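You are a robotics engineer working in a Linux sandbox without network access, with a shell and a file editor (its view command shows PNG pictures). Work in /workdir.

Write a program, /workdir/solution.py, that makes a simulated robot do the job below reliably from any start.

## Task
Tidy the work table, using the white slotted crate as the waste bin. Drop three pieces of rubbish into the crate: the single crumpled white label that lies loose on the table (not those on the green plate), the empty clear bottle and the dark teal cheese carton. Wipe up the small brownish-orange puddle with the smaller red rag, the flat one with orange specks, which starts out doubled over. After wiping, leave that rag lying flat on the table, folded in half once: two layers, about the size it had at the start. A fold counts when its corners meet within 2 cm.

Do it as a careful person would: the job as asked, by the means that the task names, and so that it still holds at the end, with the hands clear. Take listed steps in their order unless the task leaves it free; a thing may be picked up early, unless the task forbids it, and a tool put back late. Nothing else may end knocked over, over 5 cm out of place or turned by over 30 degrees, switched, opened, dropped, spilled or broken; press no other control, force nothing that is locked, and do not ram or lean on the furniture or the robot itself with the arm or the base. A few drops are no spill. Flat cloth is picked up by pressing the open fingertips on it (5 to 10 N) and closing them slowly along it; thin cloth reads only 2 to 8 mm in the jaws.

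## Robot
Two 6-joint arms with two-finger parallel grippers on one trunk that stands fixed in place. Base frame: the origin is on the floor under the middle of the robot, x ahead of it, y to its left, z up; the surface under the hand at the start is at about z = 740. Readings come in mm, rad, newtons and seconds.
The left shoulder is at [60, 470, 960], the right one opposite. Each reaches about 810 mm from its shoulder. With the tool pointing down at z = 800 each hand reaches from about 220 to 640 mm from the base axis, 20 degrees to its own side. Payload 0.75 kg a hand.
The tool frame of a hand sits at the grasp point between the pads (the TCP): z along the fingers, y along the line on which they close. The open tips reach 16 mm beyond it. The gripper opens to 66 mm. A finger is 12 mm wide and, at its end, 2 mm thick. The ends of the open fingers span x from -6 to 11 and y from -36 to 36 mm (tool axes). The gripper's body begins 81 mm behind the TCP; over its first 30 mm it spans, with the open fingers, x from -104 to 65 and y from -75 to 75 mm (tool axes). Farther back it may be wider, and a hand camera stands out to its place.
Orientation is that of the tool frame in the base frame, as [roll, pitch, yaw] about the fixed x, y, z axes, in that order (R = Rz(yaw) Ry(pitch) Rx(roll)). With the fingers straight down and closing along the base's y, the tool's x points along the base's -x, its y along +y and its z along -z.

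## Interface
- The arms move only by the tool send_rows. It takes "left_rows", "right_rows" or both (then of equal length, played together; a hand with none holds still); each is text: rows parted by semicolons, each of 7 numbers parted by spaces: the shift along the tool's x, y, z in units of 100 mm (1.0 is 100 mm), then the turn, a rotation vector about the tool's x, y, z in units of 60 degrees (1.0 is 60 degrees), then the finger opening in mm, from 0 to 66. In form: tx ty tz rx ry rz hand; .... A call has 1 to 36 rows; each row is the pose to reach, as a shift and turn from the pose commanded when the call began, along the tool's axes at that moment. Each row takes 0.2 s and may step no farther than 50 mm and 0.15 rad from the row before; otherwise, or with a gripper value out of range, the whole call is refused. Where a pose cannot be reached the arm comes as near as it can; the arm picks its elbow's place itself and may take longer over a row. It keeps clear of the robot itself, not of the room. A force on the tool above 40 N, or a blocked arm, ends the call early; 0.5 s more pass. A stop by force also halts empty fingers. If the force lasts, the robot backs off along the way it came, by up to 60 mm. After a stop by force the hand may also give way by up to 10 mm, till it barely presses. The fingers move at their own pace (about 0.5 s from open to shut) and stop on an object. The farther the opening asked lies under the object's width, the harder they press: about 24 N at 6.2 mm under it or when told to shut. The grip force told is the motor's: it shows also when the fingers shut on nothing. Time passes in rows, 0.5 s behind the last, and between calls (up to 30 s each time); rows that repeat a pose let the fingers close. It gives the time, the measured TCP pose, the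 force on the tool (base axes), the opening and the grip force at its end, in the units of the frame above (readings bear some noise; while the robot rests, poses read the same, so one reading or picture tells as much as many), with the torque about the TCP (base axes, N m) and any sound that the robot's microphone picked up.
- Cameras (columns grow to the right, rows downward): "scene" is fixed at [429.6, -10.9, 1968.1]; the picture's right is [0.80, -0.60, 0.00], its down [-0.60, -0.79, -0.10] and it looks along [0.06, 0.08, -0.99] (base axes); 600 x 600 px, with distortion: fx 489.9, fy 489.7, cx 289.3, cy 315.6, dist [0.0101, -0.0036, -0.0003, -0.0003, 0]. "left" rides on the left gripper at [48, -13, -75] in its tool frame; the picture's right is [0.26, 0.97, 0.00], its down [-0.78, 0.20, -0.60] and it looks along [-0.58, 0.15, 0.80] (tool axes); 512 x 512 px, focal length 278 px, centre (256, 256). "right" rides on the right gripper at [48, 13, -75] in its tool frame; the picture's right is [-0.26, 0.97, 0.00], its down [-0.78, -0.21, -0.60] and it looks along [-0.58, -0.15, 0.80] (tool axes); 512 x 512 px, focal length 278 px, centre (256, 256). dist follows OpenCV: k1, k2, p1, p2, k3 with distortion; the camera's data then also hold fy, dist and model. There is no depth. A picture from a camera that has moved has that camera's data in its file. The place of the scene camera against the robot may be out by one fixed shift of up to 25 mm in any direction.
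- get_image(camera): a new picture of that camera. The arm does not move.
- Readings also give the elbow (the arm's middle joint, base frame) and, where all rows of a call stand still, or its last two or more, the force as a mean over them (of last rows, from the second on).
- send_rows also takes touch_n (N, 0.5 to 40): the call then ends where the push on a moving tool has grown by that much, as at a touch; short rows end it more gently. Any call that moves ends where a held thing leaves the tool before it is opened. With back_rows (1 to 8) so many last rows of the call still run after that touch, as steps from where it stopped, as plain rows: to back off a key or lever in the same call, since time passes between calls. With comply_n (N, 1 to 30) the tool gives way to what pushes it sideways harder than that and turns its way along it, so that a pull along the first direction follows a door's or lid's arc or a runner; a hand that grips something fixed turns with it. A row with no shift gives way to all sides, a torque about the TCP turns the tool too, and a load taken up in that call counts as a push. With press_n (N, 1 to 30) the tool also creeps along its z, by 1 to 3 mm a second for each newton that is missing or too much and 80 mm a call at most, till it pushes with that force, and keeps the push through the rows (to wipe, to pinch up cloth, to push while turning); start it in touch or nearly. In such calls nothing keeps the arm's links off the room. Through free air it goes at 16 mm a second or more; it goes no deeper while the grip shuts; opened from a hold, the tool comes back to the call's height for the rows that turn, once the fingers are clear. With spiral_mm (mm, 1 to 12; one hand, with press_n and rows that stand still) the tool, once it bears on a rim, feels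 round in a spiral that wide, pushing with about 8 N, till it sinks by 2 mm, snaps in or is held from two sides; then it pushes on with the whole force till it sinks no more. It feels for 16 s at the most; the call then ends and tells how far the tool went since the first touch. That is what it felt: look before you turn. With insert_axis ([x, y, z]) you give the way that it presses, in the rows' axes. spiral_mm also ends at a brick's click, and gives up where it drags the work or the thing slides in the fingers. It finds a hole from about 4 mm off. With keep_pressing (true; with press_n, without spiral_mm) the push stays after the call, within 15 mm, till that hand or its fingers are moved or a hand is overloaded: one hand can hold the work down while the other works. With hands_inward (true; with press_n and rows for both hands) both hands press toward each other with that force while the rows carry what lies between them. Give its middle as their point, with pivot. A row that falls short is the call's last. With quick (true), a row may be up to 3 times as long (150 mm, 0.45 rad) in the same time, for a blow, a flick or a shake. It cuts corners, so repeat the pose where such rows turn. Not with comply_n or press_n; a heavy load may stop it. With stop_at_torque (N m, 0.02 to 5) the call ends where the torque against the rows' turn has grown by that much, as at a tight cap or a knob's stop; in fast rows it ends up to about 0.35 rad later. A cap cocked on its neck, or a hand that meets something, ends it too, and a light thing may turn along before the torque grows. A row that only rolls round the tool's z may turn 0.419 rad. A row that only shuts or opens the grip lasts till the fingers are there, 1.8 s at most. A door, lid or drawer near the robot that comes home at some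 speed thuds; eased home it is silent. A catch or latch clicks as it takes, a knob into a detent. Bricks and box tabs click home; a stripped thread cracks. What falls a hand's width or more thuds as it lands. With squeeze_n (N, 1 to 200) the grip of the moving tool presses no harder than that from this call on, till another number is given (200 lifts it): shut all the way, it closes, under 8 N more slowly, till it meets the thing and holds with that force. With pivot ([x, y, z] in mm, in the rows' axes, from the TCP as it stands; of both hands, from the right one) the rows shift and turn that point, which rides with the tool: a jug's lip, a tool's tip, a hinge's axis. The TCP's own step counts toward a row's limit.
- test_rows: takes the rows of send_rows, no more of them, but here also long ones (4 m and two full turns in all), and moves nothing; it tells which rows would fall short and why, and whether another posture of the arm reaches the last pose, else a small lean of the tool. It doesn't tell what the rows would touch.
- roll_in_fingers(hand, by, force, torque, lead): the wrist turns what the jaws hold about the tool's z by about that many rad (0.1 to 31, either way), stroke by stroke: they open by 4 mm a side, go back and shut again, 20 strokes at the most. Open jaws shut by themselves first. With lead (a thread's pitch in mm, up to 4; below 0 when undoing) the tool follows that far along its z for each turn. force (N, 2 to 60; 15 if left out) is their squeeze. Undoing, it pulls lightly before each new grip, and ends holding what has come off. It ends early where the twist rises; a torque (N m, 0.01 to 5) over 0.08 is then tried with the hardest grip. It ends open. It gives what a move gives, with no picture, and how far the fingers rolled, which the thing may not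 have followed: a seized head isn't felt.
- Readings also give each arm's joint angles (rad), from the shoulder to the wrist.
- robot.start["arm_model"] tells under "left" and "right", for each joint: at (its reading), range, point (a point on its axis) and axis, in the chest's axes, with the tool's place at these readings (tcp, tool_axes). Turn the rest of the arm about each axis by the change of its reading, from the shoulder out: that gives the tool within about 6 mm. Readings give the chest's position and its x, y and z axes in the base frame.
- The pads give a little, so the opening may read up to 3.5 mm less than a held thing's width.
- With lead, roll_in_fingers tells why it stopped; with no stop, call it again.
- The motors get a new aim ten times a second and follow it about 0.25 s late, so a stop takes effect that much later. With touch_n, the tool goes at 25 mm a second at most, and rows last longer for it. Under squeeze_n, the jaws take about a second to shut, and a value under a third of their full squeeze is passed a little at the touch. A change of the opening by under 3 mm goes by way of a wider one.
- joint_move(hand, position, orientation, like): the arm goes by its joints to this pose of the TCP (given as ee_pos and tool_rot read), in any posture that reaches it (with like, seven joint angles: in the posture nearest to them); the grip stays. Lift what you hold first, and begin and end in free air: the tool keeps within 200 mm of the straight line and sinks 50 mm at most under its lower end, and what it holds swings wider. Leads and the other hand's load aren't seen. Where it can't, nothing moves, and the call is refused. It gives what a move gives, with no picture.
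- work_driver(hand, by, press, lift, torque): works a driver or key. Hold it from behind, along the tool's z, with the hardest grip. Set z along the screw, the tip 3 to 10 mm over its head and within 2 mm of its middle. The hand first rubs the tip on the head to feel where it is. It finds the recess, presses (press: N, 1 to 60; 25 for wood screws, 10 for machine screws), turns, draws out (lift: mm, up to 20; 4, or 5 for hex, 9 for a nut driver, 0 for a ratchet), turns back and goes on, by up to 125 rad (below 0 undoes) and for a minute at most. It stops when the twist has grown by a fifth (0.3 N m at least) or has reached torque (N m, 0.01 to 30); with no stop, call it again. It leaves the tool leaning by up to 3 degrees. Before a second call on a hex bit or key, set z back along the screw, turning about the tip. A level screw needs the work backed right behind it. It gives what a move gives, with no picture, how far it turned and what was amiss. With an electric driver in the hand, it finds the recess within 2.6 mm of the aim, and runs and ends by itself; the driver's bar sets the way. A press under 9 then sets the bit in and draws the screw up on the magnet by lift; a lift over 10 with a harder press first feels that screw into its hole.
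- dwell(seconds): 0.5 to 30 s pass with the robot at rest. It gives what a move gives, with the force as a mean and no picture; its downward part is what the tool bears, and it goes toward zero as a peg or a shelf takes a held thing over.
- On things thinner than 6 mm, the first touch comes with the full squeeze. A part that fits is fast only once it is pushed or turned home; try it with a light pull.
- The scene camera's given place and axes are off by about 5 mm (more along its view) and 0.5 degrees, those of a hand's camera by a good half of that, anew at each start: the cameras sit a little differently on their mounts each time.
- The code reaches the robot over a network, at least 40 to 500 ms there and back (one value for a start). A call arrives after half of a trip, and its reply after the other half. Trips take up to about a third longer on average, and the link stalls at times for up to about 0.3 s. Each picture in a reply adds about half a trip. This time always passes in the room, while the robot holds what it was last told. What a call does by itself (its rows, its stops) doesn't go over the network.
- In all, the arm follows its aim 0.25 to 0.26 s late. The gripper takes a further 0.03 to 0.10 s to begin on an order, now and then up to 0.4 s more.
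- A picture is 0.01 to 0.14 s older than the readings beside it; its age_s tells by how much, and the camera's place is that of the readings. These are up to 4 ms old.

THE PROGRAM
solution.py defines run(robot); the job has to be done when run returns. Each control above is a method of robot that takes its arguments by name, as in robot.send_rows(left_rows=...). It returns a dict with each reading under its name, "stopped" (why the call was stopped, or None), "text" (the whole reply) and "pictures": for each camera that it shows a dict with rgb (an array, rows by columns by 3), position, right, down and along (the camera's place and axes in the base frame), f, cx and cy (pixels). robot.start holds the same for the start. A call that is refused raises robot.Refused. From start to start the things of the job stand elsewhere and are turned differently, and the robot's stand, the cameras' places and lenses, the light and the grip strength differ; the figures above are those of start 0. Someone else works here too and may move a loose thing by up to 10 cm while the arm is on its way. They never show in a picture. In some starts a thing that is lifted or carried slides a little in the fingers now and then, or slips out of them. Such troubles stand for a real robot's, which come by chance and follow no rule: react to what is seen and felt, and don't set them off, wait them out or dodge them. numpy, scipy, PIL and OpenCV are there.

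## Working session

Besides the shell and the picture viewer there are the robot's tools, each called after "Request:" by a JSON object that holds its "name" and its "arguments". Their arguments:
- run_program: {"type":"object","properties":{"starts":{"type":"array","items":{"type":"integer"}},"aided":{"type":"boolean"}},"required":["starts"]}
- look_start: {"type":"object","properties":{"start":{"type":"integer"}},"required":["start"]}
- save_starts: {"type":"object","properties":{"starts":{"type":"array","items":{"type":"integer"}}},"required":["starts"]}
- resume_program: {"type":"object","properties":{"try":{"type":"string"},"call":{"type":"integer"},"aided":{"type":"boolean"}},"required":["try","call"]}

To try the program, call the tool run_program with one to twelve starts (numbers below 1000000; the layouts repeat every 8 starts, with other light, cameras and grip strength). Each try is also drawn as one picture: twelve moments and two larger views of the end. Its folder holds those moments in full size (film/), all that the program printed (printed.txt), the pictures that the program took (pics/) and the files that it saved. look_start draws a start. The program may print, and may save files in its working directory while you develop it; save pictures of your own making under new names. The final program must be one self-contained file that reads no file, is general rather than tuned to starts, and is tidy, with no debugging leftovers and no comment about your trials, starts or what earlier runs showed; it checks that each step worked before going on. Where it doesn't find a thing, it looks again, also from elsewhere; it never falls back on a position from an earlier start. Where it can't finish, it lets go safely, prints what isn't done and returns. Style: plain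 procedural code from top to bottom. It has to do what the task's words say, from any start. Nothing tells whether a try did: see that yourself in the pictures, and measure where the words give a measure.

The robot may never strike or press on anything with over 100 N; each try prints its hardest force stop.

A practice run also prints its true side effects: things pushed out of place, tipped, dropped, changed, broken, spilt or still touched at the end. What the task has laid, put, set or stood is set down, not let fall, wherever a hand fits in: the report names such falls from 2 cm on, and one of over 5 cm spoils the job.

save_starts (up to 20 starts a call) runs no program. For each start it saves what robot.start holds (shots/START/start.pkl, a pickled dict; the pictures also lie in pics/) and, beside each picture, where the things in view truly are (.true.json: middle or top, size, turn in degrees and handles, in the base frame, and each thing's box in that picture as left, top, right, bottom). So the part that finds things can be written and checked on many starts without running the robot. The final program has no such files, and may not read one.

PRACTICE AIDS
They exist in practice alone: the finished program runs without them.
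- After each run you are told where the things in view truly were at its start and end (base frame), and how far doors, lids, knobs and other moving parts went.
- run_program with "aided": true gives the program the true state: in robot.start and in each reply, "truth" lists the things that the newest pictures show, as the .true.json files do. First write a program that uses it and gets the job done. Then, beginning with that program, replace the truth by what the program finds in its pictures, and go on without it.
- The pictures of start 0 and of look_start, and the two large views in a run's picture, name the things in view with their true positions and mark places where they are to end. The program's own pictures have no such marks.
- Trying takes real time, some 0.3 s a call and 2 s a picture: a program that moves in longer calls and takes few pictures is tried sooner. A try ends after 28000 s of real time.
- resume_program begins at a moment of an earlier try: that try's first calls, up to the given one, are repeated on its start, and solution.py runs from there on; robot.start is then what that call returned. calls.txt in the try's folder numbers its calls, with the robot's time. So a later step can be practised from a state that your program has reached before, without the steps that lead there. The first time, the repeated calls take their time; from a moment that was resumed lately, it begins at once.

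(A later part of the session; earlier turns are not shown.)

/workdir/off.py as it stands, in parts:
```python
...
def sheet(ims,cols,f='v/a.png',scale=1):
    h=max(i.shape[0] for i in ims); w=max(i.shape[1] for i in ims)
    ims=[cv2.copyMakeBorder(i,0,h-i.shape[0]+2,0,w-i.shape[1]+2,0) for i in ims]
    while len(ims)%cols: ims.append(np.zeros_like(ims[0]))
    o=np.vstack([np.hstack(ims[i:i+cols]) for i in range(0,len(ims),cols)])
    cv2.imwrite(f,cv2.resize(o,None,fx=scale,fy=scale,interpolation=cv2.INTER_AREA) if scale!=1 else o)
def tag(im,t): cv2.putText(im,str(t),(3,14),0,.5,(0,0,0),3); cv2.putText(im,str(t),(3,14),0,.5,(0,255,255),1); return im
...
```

Request:
{"name": "run_program", "arguments": {"starts": [300,301,302,303,304,305,306,307]}}

```text
start 300: the program ran to its end; ended at 845 s after 491 calls; force stops 0; side effects: spoilt label on the floor; picture: runs/060_start300/film.png
truly, at the start (base frame, mm): crumpled label middle [360.0, 350.0, 742.0], its own corners [[342.0, 370.0, 740.0], [338.0, 333.0, 742.0], [378.0, 330.0, 742.0], [382.0, 366.0, 740.0]], 100% lying open; slotted crate middle [716.0, 371.0, 812.0], turned -90.0 degrees; empty bottle middle [411.0, 251.0, 817.0], turned 167.0 degrees; cheese carton middle [320.0, 250.0, 757.0], turned -90.0 degrees; small rag middle [380.0, 130.0, 742.0], its own corners [[278.0, 126.0, 740.0], [300.0, 130.0, 743.0], [465.0, 86.0, 744.0], [446.0, 58.0, 740.0]], 69% lying open; white work table top [588.0, 66.0, 740.0], turned -90.0 degrees; bottle cap middle [411.0, 251.0, 888.0], turned 167.0 degrees; glue cap middle [461.0, -121.0, 753.0], turned -57.0 degrees; paper label middle [526.0, -25.0, 750.0], its own corners [[505.0, -42.0, 756.0], [510.0, -3.0, 756.0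], [548.0, -7.0, 746.0], [543.0, -47.0, 745.0]], 100% lying open; paper label middle [540.0, -2.0, 751.0], its own corners [[516.0, 9.0, 761.0], [552.0, 24.0, 752.0], [566.0, -13.0, 746.0], [528.0, -27.0, 749.0]], 100% lying open; paper label middle [542.0, 8.0, 751.0], its own corners [[557.0, -15.0, 745.0], [565.0, 24.0, 748.0], [528.0, 30.0, 762.0], [518.0, -7.0, 753.0]], 100% lying open; paper label middle [537.0, -56.0, 748.0], its own corners [[516.0, -38.0, 753.0], [520.0, -78.0, 753.0], [559.0, -74.0, 746.0], [554.0, -34.0, 743.0]], 100% lying open; paper label middle [545.0, -69.0, 748.0], its own corners [[521.0, -54.0, 751.0], [531.0, -93.0, 753.0], [569.0, -83.0, 746.0], [559.0, -44.0, 745.0]], 100% lying open; paper label middle [554.0, -43.0, 745.0], its own corners [[566.0, -69.0, 744.0], [529.0, -55.0, 750.0], [543.0, -18.0, 746.0], [580.0, -32.0, 743.0]], 100% lying open; paper label middle [553.0, -82.0, 749.0], its own corners [[565.0, -57.0, 746.0], [528.0, -69.0, 752.0], [542.0, -106.0, 757.0], [578.0, -95.0, 746.0]], 100% lying open; paper label middle [556.0, -87.0, 748.0], its own corners [[583.0, -94.0, 744.0], [562.0, -60.0, 743.0], [529.0, -81.0, 751.0], [551.0, -115.0, 753.0]], 100% lying open
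truly, at the end (base frame, mm): slotted crate middle [714.0, 364.0, 812.0], turned -90.0 degrees; empty bottle middle [594.0, 339.0, 822.0], turned -175.0 degrees; cheese carton middle [748.0, 320.0, 762.0], turned -26.0 degrees; small rag middle [341.0, -60.0, 743.0], its own corners [[243.0, -63.0, 741.0], [265.0, -52.0, 741.0], [418.0, -118.0, 745.0], [413.0, -123.0, 740.0]], 63% lying open; white work table top [588.0, 66.0, 740.0], turned -90.0 degrees; large rag middle [320.0, -370.0, 751.0], its own corners [[279.0, -273.0, 740.0], [336.0, -466.0, 740.0], [389.0, -446.0, 740.0], [337.0, -271.0, 740.0]], 43% lying open; bottle cap middle [594.0, 339.0, 893.0], turned -175.0 degrees

start 301: the program ran to its end; ended at 325 s after 186 calls; force stops 1, the hardest at 40 N; side effects: none; picture: runs/060_start301/film.png
truly, at the start (base frame, mm): crumpled label middle [360.0, 200.0, 742.0], its own corners [[342.0, 220.0, 740.0], [338.0, 183.0, 742.0], [378.0, 180.0, 742.0], [382.0, 216.0, 740.0]], 100% lying open; slotted crate middle [708.0, 359.0, 812.0], turned -61.0 degrees; empty bottle middle [521.0, 8.0, 817.0], turned 78.0 degrees; cheese carton middle [320.0, 100.0, 757.0], turned -90.0 degrees; small rag middle [380.0, -20.0, 742.0], its own corners [[278.0, -24.0, 740.0], [300.0, -20.0, 743.0], [465.0, -64.0, 744.0], [446.0, -92.0, 740.0]], 69% lying open; white work table top [587.0, -84.0, 740.0], turned -90.0 degrees; bottle cap middle [521.0, 8.0, 888.0], turned 78.0 degrees; glue cap middle [461.0, -271.0, 753.0], turned -57.0 degrees; paper label middle [526.0, -175.0, 750.0], its own corners [[505.0, -192.0, 756.0], [510.0, -153.0, 756.0], [548.0, -157.0, 746.0], [543.0, -197.0, 745.0]], 100% lying open; paper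 label middle [542.0, -142.0, 751.0], its own corners [[557.0, -165.0, 745.0], [565.0, -126.0, 748.0], [528.0, -120.0, 762.0], [518.0, -157.0, 753.0]], 100% lying open; paper label middle [540.0, -152.0, 751.0], its own corners [[516.0, -141.0, 761.0], [552.0, -126.0, 752.0], [566.0, -163.0, 746.0], [528.0, -177.0, 749.0]], 100% lying open; paper label middle [537.0, -206.0, 748.0], its own corners [[516.0, -188.0, 753.0], [520.0, -228.0, 753.0], [559.0, -224.0, 746.0], [554.0, -184.0, 743.0]], 100% lying open; paper label middle [545.0, -219.0, 748.0], its own corners [[521.0, -204.0, 751.0], [531.0, -243.0, 753.0], [569.0, -233.0, 746.0], [559.0, -194.0, 745.0]], 100% lying open; paper label middle [554.0, -193.0, 745.0], its own corners [[566.0, -219.0, 744.0], [529.0, -205.0, 750.0], [543.0, -168.0, 746.0], [580.0, -182.0, 743.0]], 100% lying open; paper label middle [565.0, -163.0, 745.0], its own corners [[575.0, -189.0, 744.0], [591.0, -152.0, 744.0], [554.0, -137.0, 749.0], [539.0, -174.0, 748.0]], 100% lying open; paper label middle [581.0, -115.0, 750.0], its own corners [[608.0, -107.0, 750.0], [573.0, -89.0, 759.0], [554.0, -123.0, 751.0], [589.0, -141.0, 743.0]], 100% lying open
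truly, at the end (base frame, mm): crumpled label middle [687.0, 305.0, 749.0], its own corners [[684.0, 325.0, 746.0], [669.0, 307.0, 754.0], [682.0, 292.0, 746.0], [710.0, 300.0, 752.0]], 56% lying open; slotted crate middle [708.0, 359.0, 812.0], turned -61.0 degrees; empty bottle middle [749.0, 433.0, 822.0], turned 120.0 degrees; cheese carton middle [573.0, 340.0, 762.0], turned -13.0 degrees; small rag middle [327.0, -219.0, 743.0], its own corners [[229.0, -210.0, 740.0], [241.0, -206.0, 742.0], [388.0, -289.0, 744.0], [391.0, -289.0, 740.0]], 61% lying open; white work table top [587.0, -84.0, 740.0], turned -90.0 degrees; large rag middle [320.0, -520.0, 751.0], its own corners [[279.0, -423.0, 740.0], [336.0, -616.0, 740.0], [389.0, -596.0, 740.0], [337.0, -421.0, 740.0]], 43% lying open; glue cap middle [461.0, -271.0, 753.0], turned -57.0 degrees

start 302: the program ran to its end; ended at 306 s after 161 calls; force stops 0; side effects: none; picture: runs/060_start302/film.png
truly, at the start (base frame, mm): crumpled label middle [360.0, 250.0, 742.0], its own corners [[342.0, 270.0, 740.0], [338.0, 233.0, 742.0], [378.0, 230.0, 742.0], [382.0, 266.0, 740.0]], 100% lying open; slotted crate middle [762.0, 375.0, 812.0], turned 119.0 degrees; empty bottle middle [436.0, 212.0, 817.0], turned 24.0 degrees; cheese carton middle [320.0, 150.0, 757.0], turned -90.0 degrees; small rag middle [380.0, 30.0, 742.0], its own corners [[278.0, 26.0, 740.0], [300.0, 30.0, 743.0], [465.0, -14.0, 744.0], [446.0, -42.0, 740.0]], 69% lying open; white work table top [587.0, -34.0, 740.0], turned -90.0 degrees; bottle cap middle [436.0, 212.0, 888.0], turned 24.0 degrees; glue cap middle [461.0, -221.0, 753.0], turned -57.0 degrees; paper label middle [526.0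, -125.0, 750.0], its own corners [[505.0, -142.0, 756.0], [510.0, -103.0, 756.0], [548.0, -107.0, 746.0], [543.0, -147.0, 745.0]], 100% lying open; paper label middle [542.0, -92.0, 751.0], its own corners [[557.0, -115.0, 745.0], [565.0, -76.0, 748.0], [528.0, -70.0, 762.0], [518.0, -107.0, 753.0]], 100% lying open; paper label middle [540.0, -102.0, 751.0], its own corners [[516.0, -91.0, 761.0], [552.0, -76.0, 752.0], [566.0, -113.0, 746.0], [528.0, -127.0, 749.0]], 100% lying open; paper label middle [537.0, -156.0, 748.0], its own corners [[516.0, -138.0, 753.0], [520.0, -178.0, 753.0], [559.0, -174.0, 746.0], [554.0, -134.0, 743.0]], 100% lying open; paper label middle [545.0, -169.0, 748.0], its own corners [[521.0, -154.0, 751.0], [531.0, -193.0, 753.0], [569.0, -183.0, 746.0], [559.0, -144.0, 745.0]], 100% lying open; paper label middle [554.0, -143.0, 745.0], its own corners [[566.0, -169.0, 744.0], [529.0, -155.0, 750.0], [543.0, -118.0, 746.0], [580.0, -132.0, 743.0]], 100% lying open; paper label middle [581.0, -65.0, 750.0], its own corners [[608.0, -57.0, 750.0], [573.0, -39.0, 759.0], [554.0, -73.0, 751.0], [589.0, -91.0, 743.0]], 100% lying open; paper label middle [567.0, -119.0, 746.0], its own corners [[545.0, -137.0, 746.0], [585.0, -141.0, 744.0], [589.0, -101.0, 745.0], [549.0, -98.0, 749.0]], 100% lying open
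truly, at the end (base frame, mm): crumpled label middle [725.0, 293.0, 752.0], its own corners [[742.0, 295.0, 763.0], [720.0, 306.0, 749.0], [717.0, 283.0, 765.0], [730.0, 278.0, 753.0]], 40% lying open; slotted crate middle [762.0, 375.0, 812.0], turned 119.0 degrees; empty bottle middle [744.0, 344.0, 769.0], turned -99.0 degrees; cheese carton middle [825.0, 429.0, 762.0], turned -2.0 degrees; small rag middle [332.0, -178.0, 743.0], its own corners [[234.0, -170.0, 740.0], [247.0, -167.0, 742.0], [397.0, -246.0, 744.0], [397.0, -247.0, 740.0]], 61% lying open; white work table top [587.0, -34.0, 740.0], turned -90.0 degrees; large rag middle [320.0, -470.0, 751.0], its own corners [[279.0, -373.0, 740.0], [336.0, -566.0, 740.0], [389.0, -546.0, 740.0], [337.0, -371.0, 740.0]], 43% lying open; paper strip middle [551.0, -381.0, 740.0], its own corners [[562.0, -374.0, 741.0], [522.0, -384.0, 740.0], [524.0, -391.0, 740.0], [578.0, -381.0, 741.0]], 100% lying open; glue cap middle [461.0, -221.0, 753.0], turned -57.0 degrees

start 303: the program ran to its end; ended at 279 s after 163 calls; force stops 0; side effects: none; picture: runs/060_start303/film.png
truly, at the start (base frame, mm): crumpled label middle [360.0, 200.0, 742.0], its own corners [[342.0, 220.0, 740.0], [338.0, 184.0, 742.0], [378.0, 180.0, 742.0], [382.0, 216.0, 740.0]], 100% lying open; slotted crate middle [760.0, 337.0, 812.0], turned -150.0 degrees; empty bottle middle [445.0, 132.0, 817.0], turned 116.0 degrees; cheese carton middle [320.0, 100.0, 757.0], turned -90.0 degrees; small rag middle [380.0, -20.0, 742.0], its own corners [[278.0, -24.0, 740.0], [300.0, -20.0, 743.0], [465.0, -64.0, 744.0], [446.0, -92.0, 740.0]], 69% lying open; white work table top [588.0, -83.0, 740.0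], turned -90.0 degrees; bottle cap middle [445.0, 132.0, 888.0], turned 116.0 degrees; glue cap middle [461.0, -271.0, 753.0], turned -56.0 degrees; paper label middle [526.0, -175.0, 750.0], its own corners [[505.0, -192.0, 756.0], [510.0, -152.0, 756.0], [548.0, -157.0, 746.0], [543.0, -197.0, 745.0]], 100% lying open; paper label middle [542.0, -141.0, 751.0], its own corners [[557.0, -165.0, 745.0], [565.0, -126.0, 748.0], [528.0, -119.0, 762.0], [518.0, -157.0, 753.0]], 100% lying open; paper label middle [540.0, -151.0, 751.0], its own corners [[516.0, -141.0, 761.0], [552.0, -126.0, 752.0], [566.0, -162.0, 746.0], [528.0, -177.0, 749.0]], 100% lying open; paper label middle [537.0, -206.0, 748.0], its own corners [[516.0, -188.0, 753.0], [520.0, -228.0, 753.0], [559.0, -223.0, 746.0], [554.0, -184.0, 743.0]], 100% lying open; paper label middle [545.0, -218.0, 748.0], its own corners [[521.0, -204.0, 751.0], [531.0, -242.0, 753.0], [569.0, -233.0, 746.0], [559.0, -194.0, 745.0]], 100% lying open; paper label middle [554.0, -193.0, 745.0], its own corners [[566.0, -219.0, 744.0], [529.0, -205.0, 750.0], [543.0, -167.0, 746.0], [580.0, -182.0, 743.0]], 100% lying open; paper label middle [581.0, -115.0, 750.0], its own corners [[608.0, -107.0, 750.0], [573.0, -89.0, 759.0], [554.0, -123.0, 751.0], [589.0, -141.0, 743.0]], 100% lying open; paper label middle [567.0, -169.0, 746.0], its own corners [[545.0, -187.0, 746.0], [585.0, -191.0, 744.0], [589.0, -151.0, 745.0], [549.0, -148.0, 749.0]], 100% lying open
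truly, at the end (base frame, mm): crumpled label middle [770.0, 349.0, 752.0], its own corners [[793.0, 353.0, 757.0], [768.0, 368.0, 750.0], [758.0, 346.0, 764.0], [770.0, 331.0, 754.0]], 60% lying open; slotted crate middle [761.0, 337.0, 812.0], turned -150.0 degrees; empty bottle middle [773.0, 278.0, 769.0], turned -104.0 degrees; cheese carton middle [791.0, 430.0, 762.0], turned 2.0 degrees; small rag middle [335.0, -225.0, 743.0], its own corners [[236.0, -225.0, 740.0], [249.0, -226.0, 742.0], [408.0, -286.0, 744.0], [404.0, -289.0, 740.0]], 61% lying open; white work table top [588.0, -83.0, 740.0], turned -90.0 degrees; large rag middle [320.0, -520.0, 751.0], its own corners [[279.0, -423.0, 740.0], [336.0, -616.0, 740.0], [389.0, -595.0, 740.0], [337.0, -420.0, 740.0]], 43% lying open; paper strip middle [551.0, -431.0, 740.0], its own corners [[562.0, -424.0, 741.0], [522.0, -434.0, 740.0], [524.0, -440.0, 740.0], [578.0, -431.0, 741.0]], 100% lying open; glue cap middle [461.0, -271.0, 753.0], turned -56.0 degrees

start 304: the program ran to its end; ended at 367 s after 209 calls; force stops 1, the hardest at 40 N; side effects: none; picture: runs/060_start304/film.png
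truly, at the start (base frame, mm): crumpled label middle [360.0, 200.0, 742.0], its own corners [[342.0, 220.0, 740.0], [338.0, 183.0, 742.0], [378.0, 180.0, 742.0], [382.0, 216.0, 740.0]], 100% lying open; slotted crate middle [785.0, 331.0, 812.0], turned -6.0 degrees; empty bottle middle [432.0, 248.0, 817.0], turned -44.0 degrees; cheese carton middle [320.0, 100.0, 757.0], turned -90.0 degrees; small rag middle [380.0, -20.0, 742.0], its own corners [[278.0, -24.0, 740.0], [300.0, -20.0, 743.0], [465.0, -64.0, 744.0], [446.0, -92.0, 740.0]], 69% lying open; white work table top [587.0, -84.0, 740.0], turned -90.0 degrees; bottle cap middle [432.0, 248.0, 888.0], turned -44.0 degrees; glue cap middle [461.0, -271.0, 753.0], turned -57.0 degrees; paper label middle [526.0, -175.0, 750.0], its own corners [[505.0, -192.0, 756.0], [510.0, -153.0, 756.0], [548.0, -157.0, 746.0], [543.0, -197.0, 745.0]], 100% lying open; paper label middle [542.0, -142.0, 751.0], its own corners [[557.0, -165.0, 745.0], [565.0, -126.0, 748.0], [528.0, -120.0, 762.0], [518.0, -157.0, 753.0]], 100% lying open; paper label middle [540.0, -152.0, 751.0], its own corners [[516.0, -141.0, 761.0], [552.0, -126.0, 752.0], [566.0, -163.0, 746.0], [528.0, -177.0, 749.0]], 100% lying open; paper label middle [537.0, -206.0, 748.0], its own corners [[516.0, -188.0, 753.0], [520.0, -228.0, 753.0], [559.0, -224.0, 746.0], [554.0, -184.0, 743.0]], 100% lying open; paper label middle [545.0, -219.0, 748.0], its own corners [[521.0, -204.0, 751.0], [531.0, -243.0, 753.0], [569.0, -233.0, 746.0], [559.0, -194.0, 745.0]], 100% lying open; paper label middle [565.0, -163.0, 745.0], its own corners [[575.0, -189.0, 744.0], [591.0, -152.0, 744.0], [554.0, -137.0, 749.0], [539.0, -174.0, 748.0]], 100% lying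 open; paper label middle [554.0, -193.0, 745.0], its own corners [[566.0, -219.0, 744.0], [529.0, -205.0, 750.0], [543.0, -168.0, 746.0], [580.0, -182.0, 743.0]], 100% lying open; paper label middle [581.0, -115.0, 750.0], its own corners [[608.0, -107.0, 750.0], [573.0, -89.0, 759.0], [554.0, -123.0, 751.0], [589.0, -141.0, 743.0]], 100% lying open
truly, at the end (base frame, mm): crumpled label middle [760.0, 377.0, 748.0], its own corners [[758.0, 358.0, 745.0], [779.0, 375.0, 745.0], [767.0, 385.0, 756.0], [749.0, 383.0, 747.0]], 57% lying open; slotted crate middle [768.0, 329.0, 812.0], turned -10.0 degrees; empty bottle middle [681.0, 198.0, 769.0], turned -132.0 degrees; cheese carton middle [758.0, 341.0, 763.0], turned -19.0 degrees; small rag middle [329.0, -220.0, 743.0], its own corners [[232.0, -214.0, 740.0], [243.0, -208.0, 742.0], [387.0, -291.0, 744.0], [395.0, -288.0, 740.0]], 60% lying open; white work table top [587.0, -84.0, 740.0], turned -90.0 degrees; large rag middle [320.0, -520.0, 751.0], its own corners [[279.0, -423.0, 740.0], [336.0, -616.0, 740.0], [389.0, -596.0, 740.0], [337.0, -421.0, 740.0]], 43% lying open; paper strip middle [551.0, -431.0, 740.0], its own corners [[562.0, -424.0, 741.0], [522.0, -434.0, 740.0], [524.0, -441.0, 740.0], [578.0, -431.0, 741.0]], 100% lying open; glue cap middle [461.0, -271.0, 753.0], turned -57.0 degrees

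start 305: the program ran to its end; ended at 371 s after 226 calls; force stops 0; side effects: none; picture: runs/060_start305/film.png
truly, at the start (base frame, mm): crumpled label middle [360.0, 250.0, 742.0], its own corners [[342.0, 270.0, 740.0], [338.0, 234.0, 742.0], [378.0, 230.0, 742.0], [382.0, 266.0, 740.0]], 100% lying open; slotted crate middle [785.0, 295.0, 812.0], turned -91.0 degrees; empty bottle middle [426.0, 203.0, 817.0], turned -29.0 degrees; cheese carton middle [320.0, 150.0, 757.0], turned -90.0 degrees; small rag middle [380.0, 30.0, 742.0], its own corners [[278.0, 26.0, 740.0], [300.0, 30.0, 743.0], [465.0, -14.0, 744.0], [446.0, -42.0, 740.0]], 69% lying open; white work table top [588.0, -33.0, 740.0], turned -90.0 degrees; bottle cap middle [426.0, 203.0, 888.0], turned -29.0 degrees; glue cap middle [461.0, -221.0, 753.0], turned -56.0 degrees; paper label middle [526.0, -125.0, 750.0], its own corners [[505.0, -142.0, 756.0], [510.0, -102.0, 756.0], [548.0, -107.0, 746.0], [543.0, -147.0, 745.0]], 100% lying open; paper label middle [540.0, -101.0, 751.0], its own corners [[516.0, -91.0, 761.0], [552.0, -76.0, 752.0], [566.0, -112.0, 746.0], [528.0, -127.0, 749.0]], 100% lying open; paper label middle [542.0, -91.0, 751.0], its own corners [[557.0, -115.0, 745.0], [565.0, -76.0, 748.0], [528.0, -69.0, 762.0], [518.0, -107.0, 753.0]], 100% lying open; paper label middle [537.0, -156.0, 748.0], its own corners [[516.0, -138.0, 753.0], [520.0, -178.0, 753.0], [559.0, -173.0, 746.0], [554.0, -134.0, 743.0]], 100% lying open; paper label middle [545.0, -168.0, 748.0], its own corners [[521.0, -154.0, 751.0], [531.0, -192.0, 753.0], [569.0, -183.0, 746.0], [559.0, -144.0, 745.0]], 100% lying open; paper label middle [554.0, -143.0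, 745.0], its own corners [[566.0, -169.0, 744.0], [529.0, -155.0, 750.0], [543.0, -117.0, 746.0], [580.0, -132.0, 743.0]], 100% lying open; paper label middle [565.0, -113.0, 745.0], its own corners [[575.0, -139.0, 744.0], [591.0, -102.0, 744.0], [554.0, -87.0, 749.0], [539.0, -124.0, 748.0]], 100% lying open; paper label middle [567.0, -119.0, 746.0], its own corners [[545.0, -137.0, 746.0], [585.0, -141.0, 744.0], [589.0, -101.0, 745.0], [549.0, -98.0, 749.0]], 100% lying open
truly, at the end (base frame, mm): crumpled label middle [955.0, 219.0, 755.0], its own corners [[976.0, 222.0, 745.0], [958.0, 216.0, 770.0], [949.0, 204.0, 745.0], [943.0, 227.0, 745.0]], 46% lying open; slotted crate middle [785.0, 295.0, 812.0], turned -91.0 degrees; empty bottle middle [664.0, 266.0, 769.0], turned 64.0 degrees; cheese carton middle [735.0, 345.0, 762.0], turned -11.0 degrees; small rag middle [332.0, -171.0, 743.0], its own corners [[234.0, -168.0, 740.0], [246.0, -166.0, 742.0], [401.0, -236.0, 744.0], [401.0, -237.0, 740.0]], 60% lying open; white work table top [588.0, -33.0, 740.0], turned -90.0 degrees; large rag middle [320.0, -470.0, 751.0], its own corners [[279.0, -373.0, 740.0], [336.0, -566.0, 740.0], [389.0, -545.0, 740.0], [337.0, -370.0, 740.0]], 43% lying open; paper strip middle [551.0, -381.0, 740.0], its own corners [[562.0, -374.0, 741.0], [522.0, -384.0, 740.0], [524.0, -390.0, 740.0], [578.0, -381.0, 741.0]], 100% lying open; glue cap middle [461.0, -221.0, 753.0], turned -56.0 degrees
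Not done: binning the label: the label is neither on the table nor to be seen in the crate

start 306: the program ran to its end; ended at 329 s after 191 calls; force stops 0; side effects: none; picture: runs/060_start306/film.png
truly, at the start (base frame, mm): crumpled label middle [360.0, 250.0, 742.0], its own corners [[342.0, 270.0, 740.0], [338.0, 234.0, 742.0], [378.0, 230.0, 742.0], [382.0, 266.0, 740.0]], 100% lying open; slotted crate middle [751.0, 270.0, 812.0], turned 91.0 degrees; empty bottle middle [428.0, 197.0, 817.0], turned -171.0 degrees; cheese carton middle [320.0, 150.0, 757.0], turned -90.0 degrees; small rag middle [380.0, 30.0, 742.0], its own corners [[278.0, 26.0, 740.0], [300.0, 30.0, 743.0], [465.0, -14.0, 744.0], [446.0, -42.0, 740.0]], 69% lying open; white work table top [588.0, -33.0, 740.0], turned -90.0 degrees; bottle cap middle [428.0, 197.0, 888.0], turned -171.0 degrees; paper label middle [526.0, -125.0, 750.0], its own corners [[505.0, -142.0, 756.0], [510.0, -102.0, 756.0], [548.0, -107.0, 746.0], [543.0, -147.0, 745.0]], 100% lying open; paper label middle [542.0, -91.0, 751.0], its own corners [[557.0, -115.0, 745.0], [565.0, -76.0, 748.0], [528.0, -69.0, 762.0], [518.0, -107.0, 753.0]], 100% lying open; paper label middle [540.0, -101.0, 751.0], its own corners [[516.0, -91.0, 761.0], [552.0, -76.0, 752.0], [566.0, -112.0, 746.0], [528.0, -127.0, 749.0]], 100% lying open; glue cap middle [461.0, -221.0, 753.0], turned -56.0 degrees; paper label middle [537.0, -156.0, 748.0], its own corners [[516.0, -138.0, 753.0], [520.0, -178.0, 753.0], [559.0, -173.0, 746.0], [554.0, -134.0, 743.0]], 100% lying open; paper label middle [581.0, -65.0, 750.0], its own corners [[608.0, -57.0, 750.0], [573.0, -39.0, 759.0], [554.0, -73.0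, 751.0], [589.0, -91.0, 743.0]], 100% lying open; paper label middle [565.0, -113.0, 745.0], its own corners [[575.0, -139.0, 744.0], [591.0, -102.0, 744.0], [554.0, -87.0, 749.0], [539.0, -124.0, 748.0]], 100% lying open; paper label middle [554.0, -143.0, 745.0], its own corners [[566.0, -169.0, 744.0], [529.0, -155.0, 750.0], [543.0, -117.0, 746.0], [580.0, -132.0, 743.0]], 100% lying open; paper label middle [545.0, -168.0, 748.0], its own corners [[521.0, -154.0, 751.0], [531.0, -192.0, 753.0], [569.0, -183.0, 746.0], [559.0, -144.0, 745.0]], 100% lying open
truly, at the end (base frame, mm): crumpled label middle [709.0, 214.0, 750.0], its own corners [[728.0, 202.0, 757.0], [713.0, 225.0, 751.0], [693.0, 222.0, 759.0], [698.0, 202.0, 757.0]], 54% lying open; slotted crate middle [751.0, 270.0, 812.0], turned 91.0 degrees; empty bottle middle [606.0, 314.0, 822.0], turned 178.0 degrees; cheese carton middle [803.0, 354.0, 762.0], turned -9.0 degrees; small rag middle [322.0, -164.0, 743.0], its own corners [[225.0, -156.0, 740.0], [236.0, -150.0, 743.0], [380.0, -236.0, 744.0], [386.0, -234.0, 740.0]], 60% lying open; white work table top [588.0, -33.0, 740.0], turned -90.0 degrees; large rag middle [320.0, -470.0, 751.0], its own corners [[279.0, -373.0, 740.0], [336.0, -566.0, 740.0], [389.0, -545.0, 740.0], [337.0, -370.0, 740.0]], 43% lying open; bottle cap middle [606.0, 314.0, 893.0], turned 178.0 degrees; paper strip middle [551.0, -381.0, 740.0], its own corners [[562.0, -374.0, 741.0], [522.0, -384.0, 740.0], [524.0, -390.0, 740.0], [578.0, -381.0, 741.0]], 100% lying open; glue cap middle [461.0, -221.0, 753.0], turned -56.0 degrees

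start 307: the program ran to its end; ended at 314 s after 167 calls; force stops 0; side effects: none; picture: runs/060_start307/film.png
truly, at the start (base frame, mm): crumpled label middle [360.0, 200.0, 742.0], its own corners [[342.0, 220.0, 740.0], [338.0, 183.0, 742.0], [378.0, 180.0, 742.0], [382.0, 216.0, 740.0]], 100% lying open; slotted crate middle [751.0, 328.0, 812.0], turned -99.0 degrees; empty bottle middle [443.0, 228.0, 817.0], turned -32.0 degrees; cheese carton middle [320.0, 100.0, 757.0], turned -90.0 degrees; small rag middle [380.0, -20.0, 742.0], its own corners [[278.0, -24.0, 740.0], [300.0, -20.0, 743.0], [465.0, -64.0, 744.0], [446.0, -92.0, 740.0]], 69% lying open; white work table top [587.0, -84.0, 740.0], turned -90.0 degrees; bottle cap middle [443.0, 228.0, 888.0], turned -32.0 degrees; glue cap middle [461.0, -271.0, 753.0], turned -57.0 degrees; paper label middle [526.0, -175.0, 750.0], its own corners [[505.0, -192.0, 756.0], [510.0, -153.0, 756.0], [548.0, -157.0, 746.0], [543.0, -197.0, 745.0]], 100% lying open; paper label middle [542.0, -142.0, 751.0], its own corners [[557.0, -165.0, 745.0], [565.0, -126.0, 748.0], [528.0, -120.0, 762.0], [518.0, -157.0, 753.0]], 100% lying open; paper label middle [540.0, -152.0, 751.0], its own corners [[516.0, -141.0, 761.0], [552.0, -126.0, 752.0], [566.0, -163.0, 746.0], [528.0, -177.0, 749.0]], 100% lying open; paper label middle [537.0, -206.0, 748.0], its own corners [[516.0, -188.0, 753.0], [520.0, -228.0, 753.0], [559.0, -224.0, 746.0], [554.0, -184.0, 743.0]], 100% lying open; paper label middle [545.0, -219.0, 748.0], its own corners [[521.0, -204.0, 751.0], [531.0, -243.0, 753.0], [569.0, -233.0, 746.0], [559.0, -194.0, 745.0]], 100% lying open; paper label middle [554.0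, -193.0, 745.0], its own corners [[566.0, -219.0, 744.0], [529.0, -205.0, 750.0], [543.0, -168.0, 746.0], [580.0, -182.0, 743.0]], 100% lying open; paper label middle [565.0, -163.0, 745.0], its own corners [[575.0, -189.0, 744.0], [591.0, -152.0, 744.0], [554.0, -137.0, 749.0], [539.0, -174.0, 748.0]], 100% lying open; paper label middle [581.0, -115.0, 750.0], its own corners [[608.0, -107.0, 750.0], [573.0, -89.0, 759.0], [554.0, -123.0, 751.0], [589.0, -141.0, 743.0]], 100% lying open
truly, at the end (base frame, mm): crumpled label middle [752.0, 344.0, 749.0], its own corners [[767.0, 325.0, 750.0], [773.0, 353.0, 746.0], [740.0, 359.0, 752.0], [731.0, 336.0, 754.0]], 70% lying open; slotted crate middle [751.0, 328.0, 812.0], turned -99.0 degrees; empty bottle middle [641.0, 292.0, 822.0], turned -45.0 degrees; cheese carton middle [776.0, 236.0, 762.0], turned -9.0 degrees; small rag middle [332.0, -221.0, 743.0], its own corners [[234.0, -213.0, 740.0], [247.0, -213.0, 742.0], [399.0, -289.0, 744.0], [397.0, -291.0, 740.0]], 61% lying open; white work table top [587.0, -84.0, 740.0], turned -90.0 degrees; large rag middle [320.0, -520.0, 751.0], its own corners [[279.0, -423.0, 740.0], [336.0, -616.0, 740.0], [389.0, -596.0, 740.0], [337.0, -421.0, 740.0]], 43% lying open; paper strip middle [551.0, -431.0, 740.0], its own corners [[562.0, -424.0, 741.0], [522.0, -434.0, 740.0], [524.0, -441.0, 740.0], [578.0, -431.0, 741.0]], 100% lying open; glue cap middle [461.0, -271.0, 753.0], turned -57.0 degrees; bottle cap middle [641.0, 291.0, 893.0], turned -45.0 degrees
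```

```bash
cd /workdir; cat pm.py; ls runs/060_start300/pics/*.png | wc -l; grep -c . runs/060_start300/calls.txt; awk '$4=="get_image"{printf "%s@%s ",$1,$2}' runs/060_start300/calls.txt; ls runs/060_start300/pics/*.png | xargs -n1 basename | tr '\n' ' ' | sed 's/.png//g'
```

```text
# montage of a clean run's right-hand pictures (cropped), with the camera height
import sys,glob,json,cv2,numpy as np
from off import sheet,tag
run,a,b=sys.argv[1],int(sys.argv[2]),int(sys.argv[3]); mode=sys.argv[4] if len(sys.argv)>4 else 'high'; ims=[]
for f in sorted(glob.glob(run+'/pics/*_right.png')):
    i=int(f.split('/')[-1][:-10]); j=json.load(open(f[:-3]+'json')); z=j['position'][2]
    if a<=i<=b and (z>950)==(mode=='high'):
        im=cv2.imread(f); im=im[10:200,90:370] if mode=='high' else im[150:370,130:380]
        ims.append(tag(cv2.resize(im,None,fx=1.5 if mode=='high' else 1.2,fy=1.5 if mode=='high' else 1.2,interpolation=cv2.INTER_CUBIC),'%d z%d'%(i,z)))
sheet(ims,4 if mode=='high' else 6)
96
491
3@7.4 5@10.8 7@12.8 9@14.9 11@16.8 13@20.9 15@25.7 17@28.8 19@32.4 21@36.1 23@39.7 25@43.2 27@45.7 31@54.0 44@80.0 46@85.4 55@106.2 58@112.7 68@136.5 70@139.5 72@142.0 74@145.4 76@147.7 78@151.0 80@153.3 82@156.4 84@158.9 86@161.6 88@164.7 90@168.6 92@171.6 98@179.0 107@201.1 114@216.0 116@219.1 120@226.3 131@252.4 138@265.6 141@270.0 143@275.8 145@277.3 147@279.1 149@280.9 151@287.3 153@292.5 155@295.0 167@312.8 172@321.1 178@334.1 180@336.4 182@338.0 186@345.6 193@356.6 205@376.6 211@389.6 216@397.8 228@419.1 232@429.4 243@446.2 249@453.6 256@464.8 265@482.0 269@493.3 280@510.2 286@517.5 291@525.7 302@545.7 306@554.1 317@571.2 322@577.6 327@585.8 332@592.1 341@606.1 353@623.9 357@632.2 366@646.1 376@663.7 380@671.6 389@685.5 394@691.9 405@708.5 410@714.9 415@723.1 421@730.4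 428@741.5 435@751.6 447@772.8 454@783.8 459@790.1 464@798.3 469@804.7 480@821.3 490@838.6 000_left 000_right 000_scene 004_scene 006_left 009_left 011_left 013_left 016_scene 018_left 021_left 023_scene 025_left 028_scene 030_left 033_left 038_left 056_left 059_scene 071_left 075_scene 088_left 090_left 092_scene 094_left 096_left 099_left 101_left 103_left 106_left 108_left 110_left 113_left 115_left 122_left 133_scene 141_left 143_left 148_left 161_scene 168_left 172_scene 174_right 176_right 178_right 180_right 183_scene 185_right 187_right 200_right 206_right 212_right 214_right 217_right 221_right 229_right 242_right 248_right 254_right 267_right 271_right 283_right 289_right 297_right 306_right 311_right 322_right 329_right 334_right 346_right 350_right 361_right 367_right 372_right 377_right 387_right 399_right 403_right 413_right 423_right 427_right 437_right 442_right 453_right 459_right 464_right 470_right 477_right 485_right 497_right 504_right 510_right 515_right 520_right 531_right 542_right 
```

View /workdir/runs/060_start300/film.png

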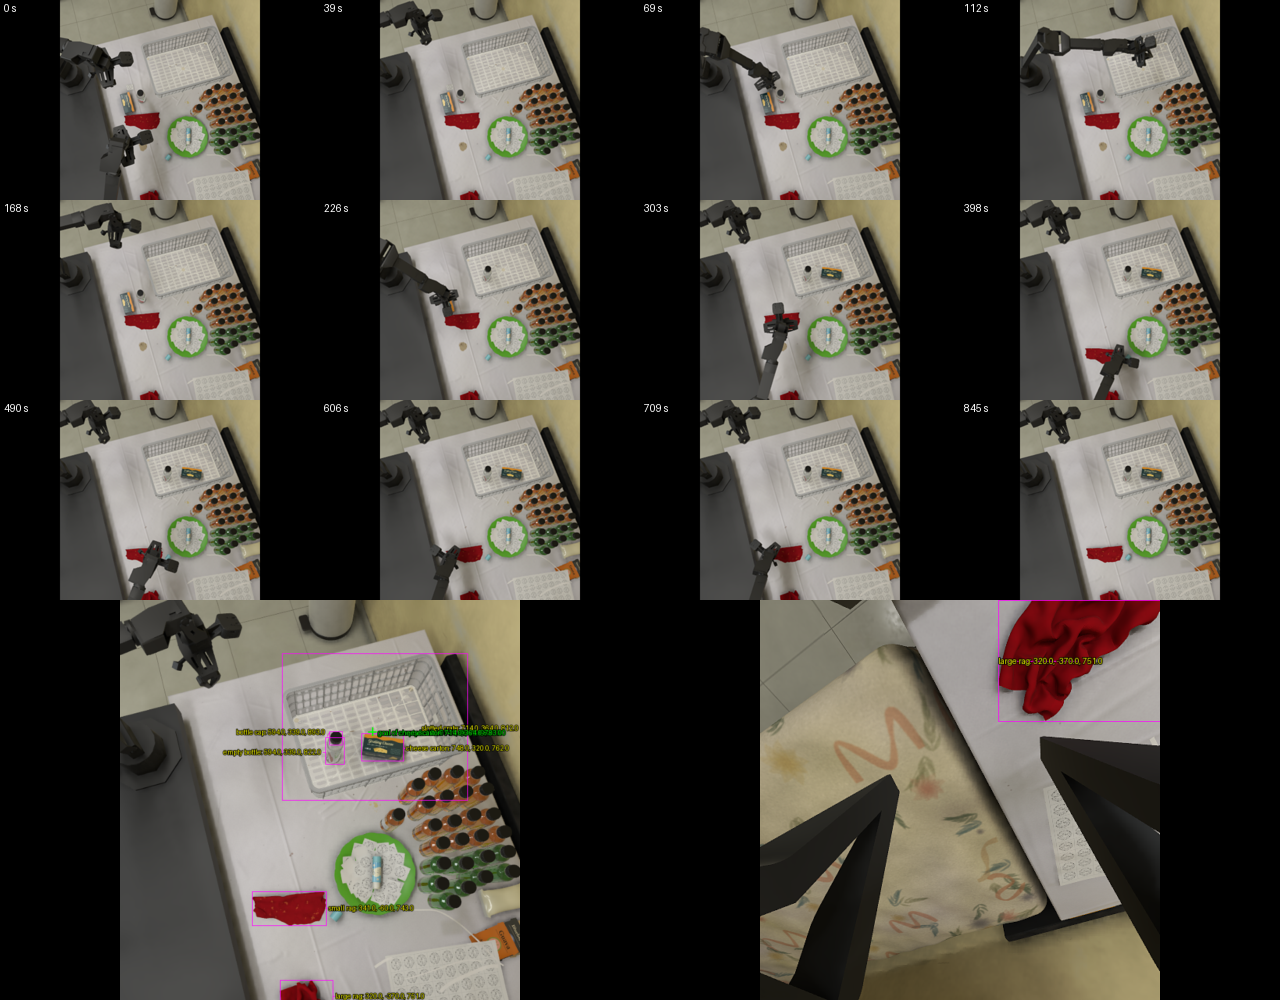

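```bash
cd /workdir && cat runs/060_start300/printed.txt; sed -n 27,70p runs/060_start300/calls.txt | tr '\n' ';'; cat > lm.py <<'E'
import sys,glob,cv2
from off import sheet,tag
run=sys.argv[1]; ims=[]
for n in sys.argv[2:]:
    f=glob.glob(run+'/pics/%03d_*.png'%int(n))[0]; ims.append(tag(cv2.resize(cv2.imread(f),(512,512)),f.split('/')[-1]))
sheet(ims,3)
E
python lm.py runs/060_start300 25 33 38 56 71 88; ls runs/060_start300 runs/060_start300/film; cat runs/060_start300/pics/056_left.json | head -30
```

```text
27 45.7 s get_image;28 50.5 s send_rows;29 52.0 s send_rows;30 53.7 s send_rows;31 54.0 s get_image;32 55.7 s send_rows;33 56.9 s send_rows;34 58.5 s send_rows;35 61.0 s send_rows;36 63.4 s send_rows;37 65.8 s send_rows;38 69.2 s send_rows;39 70.2 s send_rows;40 72.0 s send_rows;41 74.2 s send_rows;42 76.5 s send_rows;43 79.7 s send_rows;44 80.0 s get_image;45 85.1 s send_rows;46 85.4 s get_image;47 89.7 s send_rows;48 92.1 s send_rows;49 94.5 s send_rows;50 97.3 s send_rows;51 99.0 s send_rows;52 100.5 s send_rows;53 103.8 s send_rows;54 105.8 s send_rows;55 106.2 s get_image;56 108.2 s send_rows;57 112.4 s send_rows;58 112.7 s get_image;59 117.6 s send_rows;60 120.0 s send_rows;61 122.5 s send_rows;62 124.9 s send_rows;63 127.7 s send_rows;64 129.3 s send_rows;65 131.0 s send_rows;66 134.2 s send_rows;67 136.2 s send_rows;68 136.5 s get_image;69 139.2 s send_rows;70 139.5 s get_image;runs/060_start300:
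calls.txt
film
film.png
pics
printed.txt
solution.py

runs/060_start300/film:
00_0s.png
01_39s.png
02_69s.png
03_112s.png
04_168s.png
05_226s.png
06_303s.png
07_398s.png
08_490s.png
09_606s.png
10_709s.png
11_845s.png
{"position": [321.3, 353.4, 1036.0], "right": [0.1145, 0.993, -0.0308], "down": [0.8211, -0.0771, 0.5656], "along": [0.5592, -0.09, -0.8242], "f": 277.8, "cx": 256.0, "cy": 256.0, "age_s": 0.033}
```

View /workdir/v/a.png

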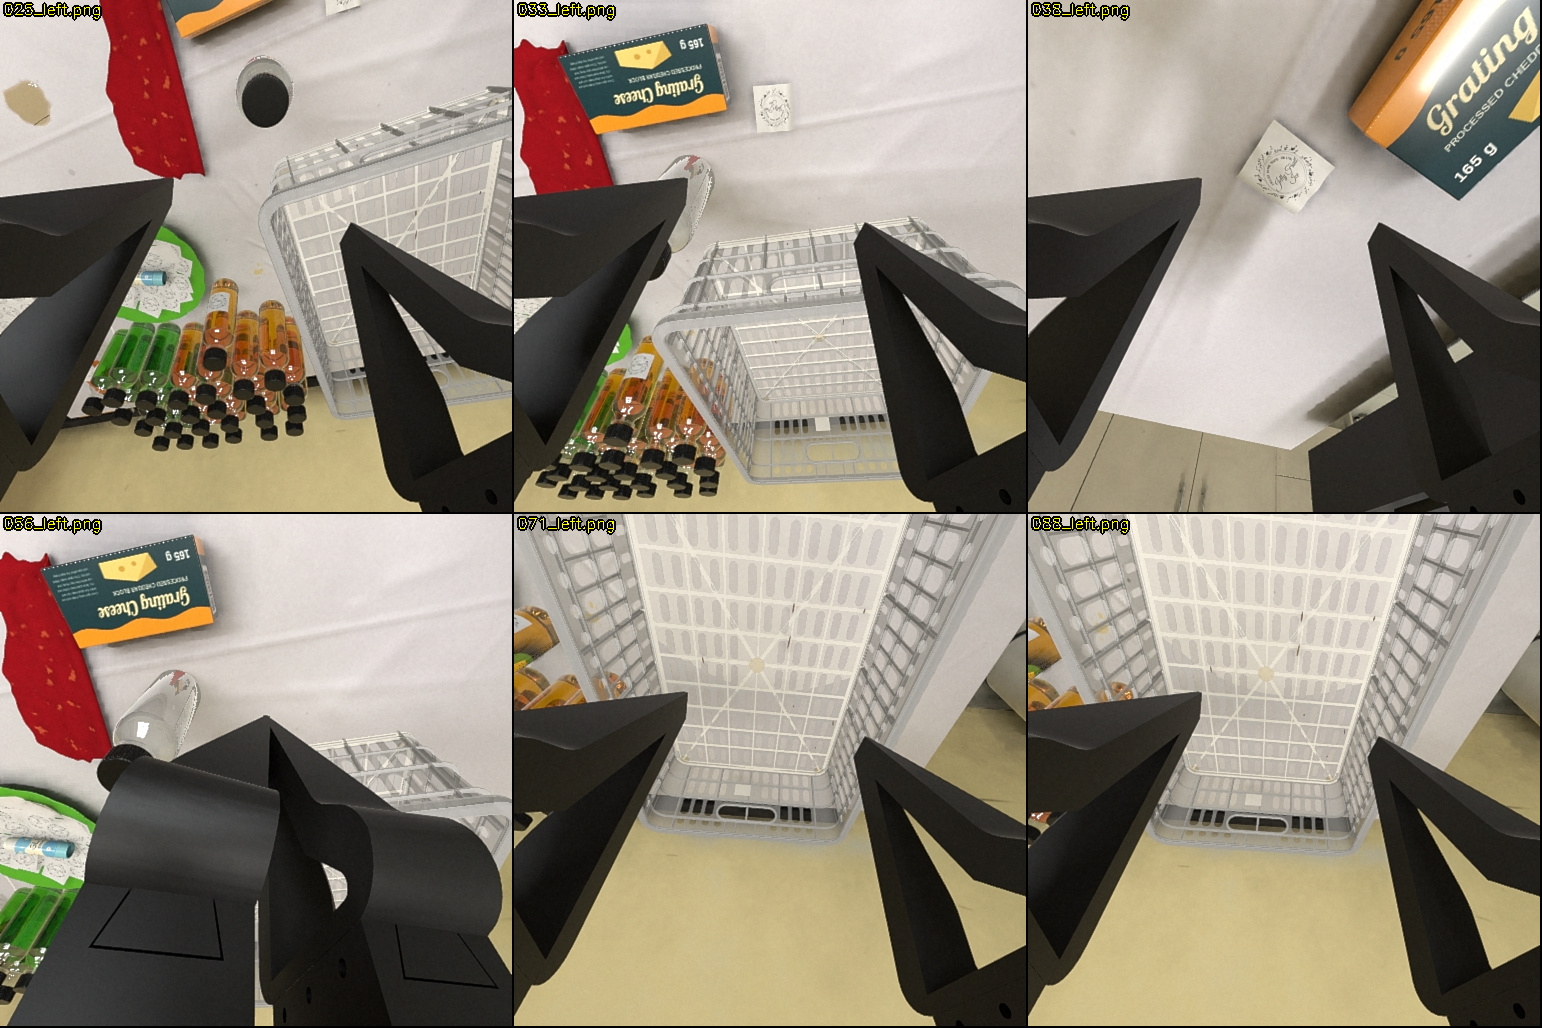

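```bash
cd /workdir && python - <<'E'
for s in range(300,308):
    L=[l.split() for l in open(f'runs/060_start{s}/calls.txt')]
    t=[0]+[float(l[1]) for l in L]
    print(s,' '.join(('[%s img]'%l[0] if l[3]=='get_image' else '%.1f'%(t[i+1]-t[i])) for i,l in enumerate(L) if 24<i<62))
E
grep -h -E "shut|take_label|label_stayed" runs/040*/note.txt runs/037*/note.txt | grep -v right | cut -c1-110; python pm.py runs/060_start300 212 545 high
```

```text
300 2.2 [27 img] 4.8 1.5 1.7 [31 img] 1.7 1.2 1.6 2.5 2.4 2.4 3.4 1.0 1.8 2.2 2.3 3.2 [44 img] 5.1 [46 img] 4.3 2.4 2.4 2.8 1.7 1.5 3.3 2.0 [55 img] 2.0 4.2 [58 img] 4.9 2.4 2.5 2.4
301 4.6 [27 img] 2.7 [29 img] 1.8 [31 img] 2.7 1.5 1.4 [35 img] 1.5 0.9 1.4 2.2 2.2 2.2 2.2 18.1 0.8 1.4 0.8 1.6 2.0 2.7 [50 img] 1.4 [52 img] 2.8 1.4 1.4 [56 img] 1.6 1.0 1.4 2.2 2.2 2.3
302 2.3 [27 img] 5.5 1.6 1.6 [31 img] 1.8 1.0 1.6 2.3 2.4 2.4 4.2 0.9 1.8 2.3 7.3 [43 img] 4.5 2.4 2.4 2.4 3.4 1.6 1.6 3.2 1.9 [53 img] 2.3 [55 img] 1.7 1.0 1.5 1.2 1.6 [61 img] 1.3
303 4.0 [27 img] 2.8 [29 img] 1.9 [31 img] 5.2 1.5 1.4 [35 img] 1.5 1.1 1.4 2.3 2.2 3.5 0.9 1.6 2.0 6.7 [46 img] 4.0 2.3 2.2 2.7 1.4 1.5 2.8 1.9 [55 img] 2.4 [57 img] 1.4 0.9 1.4 1.3 1.4
304 2.9 [27 img] 2.2 [29 img] 3.7 1.5 1.5 [33 img] 1.6 1.0 1.5 2.4 2.2 2.3 3.1 4.3 1.0 1.7 2.1 6.2 [46 img] 4.0 1.7 4.1 [50 img] 4.0 2.7 4.7 2.9 2.3 2.3 2.3 3.1 1.7 1.6 3.1 1.8
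305 1.7 [27 img] 5.3 1.5 1.4 [31 img] 1.5 1.0 1.4 2.2 2.2 2.2 8.2 0.8 1.9 2.0 6.6 [43 img] 3.9 2.2 2.2 2.2 3.3 1.6 1.4 2.8 1.9 [53 img] 2.4 3.6 [56 img] 3.7 2.2 2.2 2.3 2.8 1.8
306 2.8 [27 img] 2.3 [29 img] 5.9 1.5 1.7 [33 img] 1.7 1.1 1.5 1.1 1.5 2.3 2.3 2.4 3.7 0.9 1.9 2.3 8.0 1.1 [48 img] 4.2 2.3 2.3 2.3 2.5 1.5 1.6 2.9 1.9 [58 img] 1.9 [60 img] 1.9 0.9
307 3.0 [27 img] 2.1 [29 img] 5.4 1.5 1.6 [33 img] 1.7 1.2 1.6 2.4 2.4 2.4 3.2 0.9 1.8 2.2 8.2 [45 img] 3.9 2.3 2.4 2.3 7.6 1.6 1.4 2.9 1.8 [55 img] 2.2 [57 img] 2.1 1.0 1.6 1.2 1.6
40 t68 shut(left 5) -> None at [360.4 189.8 757.1] w 1.5 g 12.5
40 t68 take_label(left) -> arr at [360.4 189.8 757.1] w 1.5 g 12.5
40 t65 shut(left 5) -> None at [364.3 252.1 757. ] w 1.4 g 32.3
40 t65 take_label(left) -> arr at [364.3 252.1 757. ] w 1.4 g 32.3
42 t80 shut(left 5) -> None at [355.1 239.  755.2] w 0.0 g 20.9
42 t80 take_label(left) -> arr at [355.1 239.  755.2] w 0.0 g 20.9
47 t91 label_stayed(left) -> True 
63 t129 shut(left 5) -> None at [375.  233.9 756.8] w 1.1 g 27.2
63 t129 take_label(left) -> arr at [375.  233.9 756.8] w 1.1 g 27.2
36 t72 shut(left 5) -> None at [355.7 187.7 756. ] w 1.4 g 33.4
36 t72 take_label(left) -> arr at [355.7 187.7 756. ] w 1.4 g 33.4
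38 t74 shut(left 5) -> None at [360.9 350.4 757.9] w 3.1 g 3.4
38 t74 take_label(left) -> arr at [360.9 350.4 757.9] w 3.1 g 3.4
40 t82 shut(left 5) -> None at [355.1 190.  756.7] w 1.4 g 32.8
40 t82 take_label(left) -> arr at [355.1 190.  756.7] w 1.4 g 32.8
39 t67 shut(left 5) -> None at [367.2 247.  760.7] w 1.5 g 27.8
39 t67 take_label(left) -> arr at [367.2 247.  760.7] w 1.5 g 27.8
39 t73 shut(left 5) -> None at [366.  198.3 759.2] w 1.4 g 32.7
39 t73 take_label(left) -> arr at [366.  198.3 759.2] w 1.4 g 32.7
41 t71 shut(left 5) -> None at [365.7 199.7 759.8] w 0.0 g 16.9
41 t71 take_label(left) -> arr at [365.7 199.7 759.8] w 0.0 g 16.9
46 t80 label_stayed(left) -> True 
58 t104 shut(left 5) -> None at [357.6 196.3 759.5] w 1.5 g 22.0
58 t104 take_label(left) -> arr at [357.6 196.3 759.5] w 1.5 g 22.0
41 t78 shut(left 5) -> None at [368.6 198.8 759.4] w 0.0 g 15.4
41 t78 take_label(left) -> arr at [368.6 198.8 759.4] w 0.0 g 15.4
46 t88 label_stayed(left) -> True 
58 t112 shut(left 5) -> None at [361.2 195.6 759.4] w 1.7 g 20.1
58 t112 take_label(left) -> arr at [361.2 195.6 759.4] w 1.7 g 20.1
40 t87 shut(left 5) -> None at [360.3 190.4 757.2] w 4.4 g 2.4
40 t87 take_label(left) -> arr at [360.3 190.4 757.2] w 4.4 g 2.4
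38 t70 shut(left 5) -> None at [366.  251.5 757.2] w 1.5 g 29.3
38 t70 take_label(left) -> arr at [366.  251.5 757.2] w 1.5 g 29.3
42 t70 shut(left 5) -> None at [351.3 239.8 755.9] w 1.3 g 32.7
42 t70 take_label(left) -> arr at [351.3 239.8 755.9] w 1.3 g 32.7
40 t75 shut(left 5) -> None at [353.1 187.9 755.5] w 1.5 g 14.8
40 t75 take_label(left) -> arr at [353.1 187.9 755.5] w 1.5 g 14.8
42 t58 shut(left 5) -> None at [361.9 352.4 758.3] w 0.7 g 22.8
42 t58 take_label(left) -> arr at [361.9 352.4 758.3] w 0.7 g 22.8
38 t64 shut(left 5) -> None at [368.2 192.6 757.1] w 1.3 g 33.3
38 t64 take_label(left) -> arr at [368.2 192.6 757.1] w 1.3 g 33.3
38 t72 shut(left 5) -> None at [364.4 248.4 759.9] w 1.8 g 17.0
38 t72 take_label(left) -> arr at [364.4 248.4 759.9] w 1.8 g 17.0
39 t90 shut(left 5) -> None at [368.7 197.  759.5] w 0.0 g 26.2
39 t90 take_label(left) -> arr at [368.7 197.  759.5] w 0.0 g 26.2
80 t190 shut(left 5) -> None at [359.3 193.6 759.8] w 0.0 g 25.0
80 t190 take_label(left) -> arr at [359.3 193.6 759.8] w 0.0 g 25.0
128 t296 shut(left 5) -> None at [343.9 183.4 759.9] w 0.0 g 26.2
128 t296 take_label(left) -> arr at [343.9 183.4 759.9] w 0.0 g 26.2
145 t333 shut(left 5) -> None at [334.1 196.3 758.3] w 0.0 g 25.7
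145 t333 take_label(left) -> arr at [334.1 196.3 758.3] w 0.0 g 25.7
164 t369 shut(left 5) -> None at [327.  207.2 758.2] w 1.4 g 32.8
164 t369 take_label(left) -> arr at [327.  207.2 758.2] w 1.4 g 32.8
```

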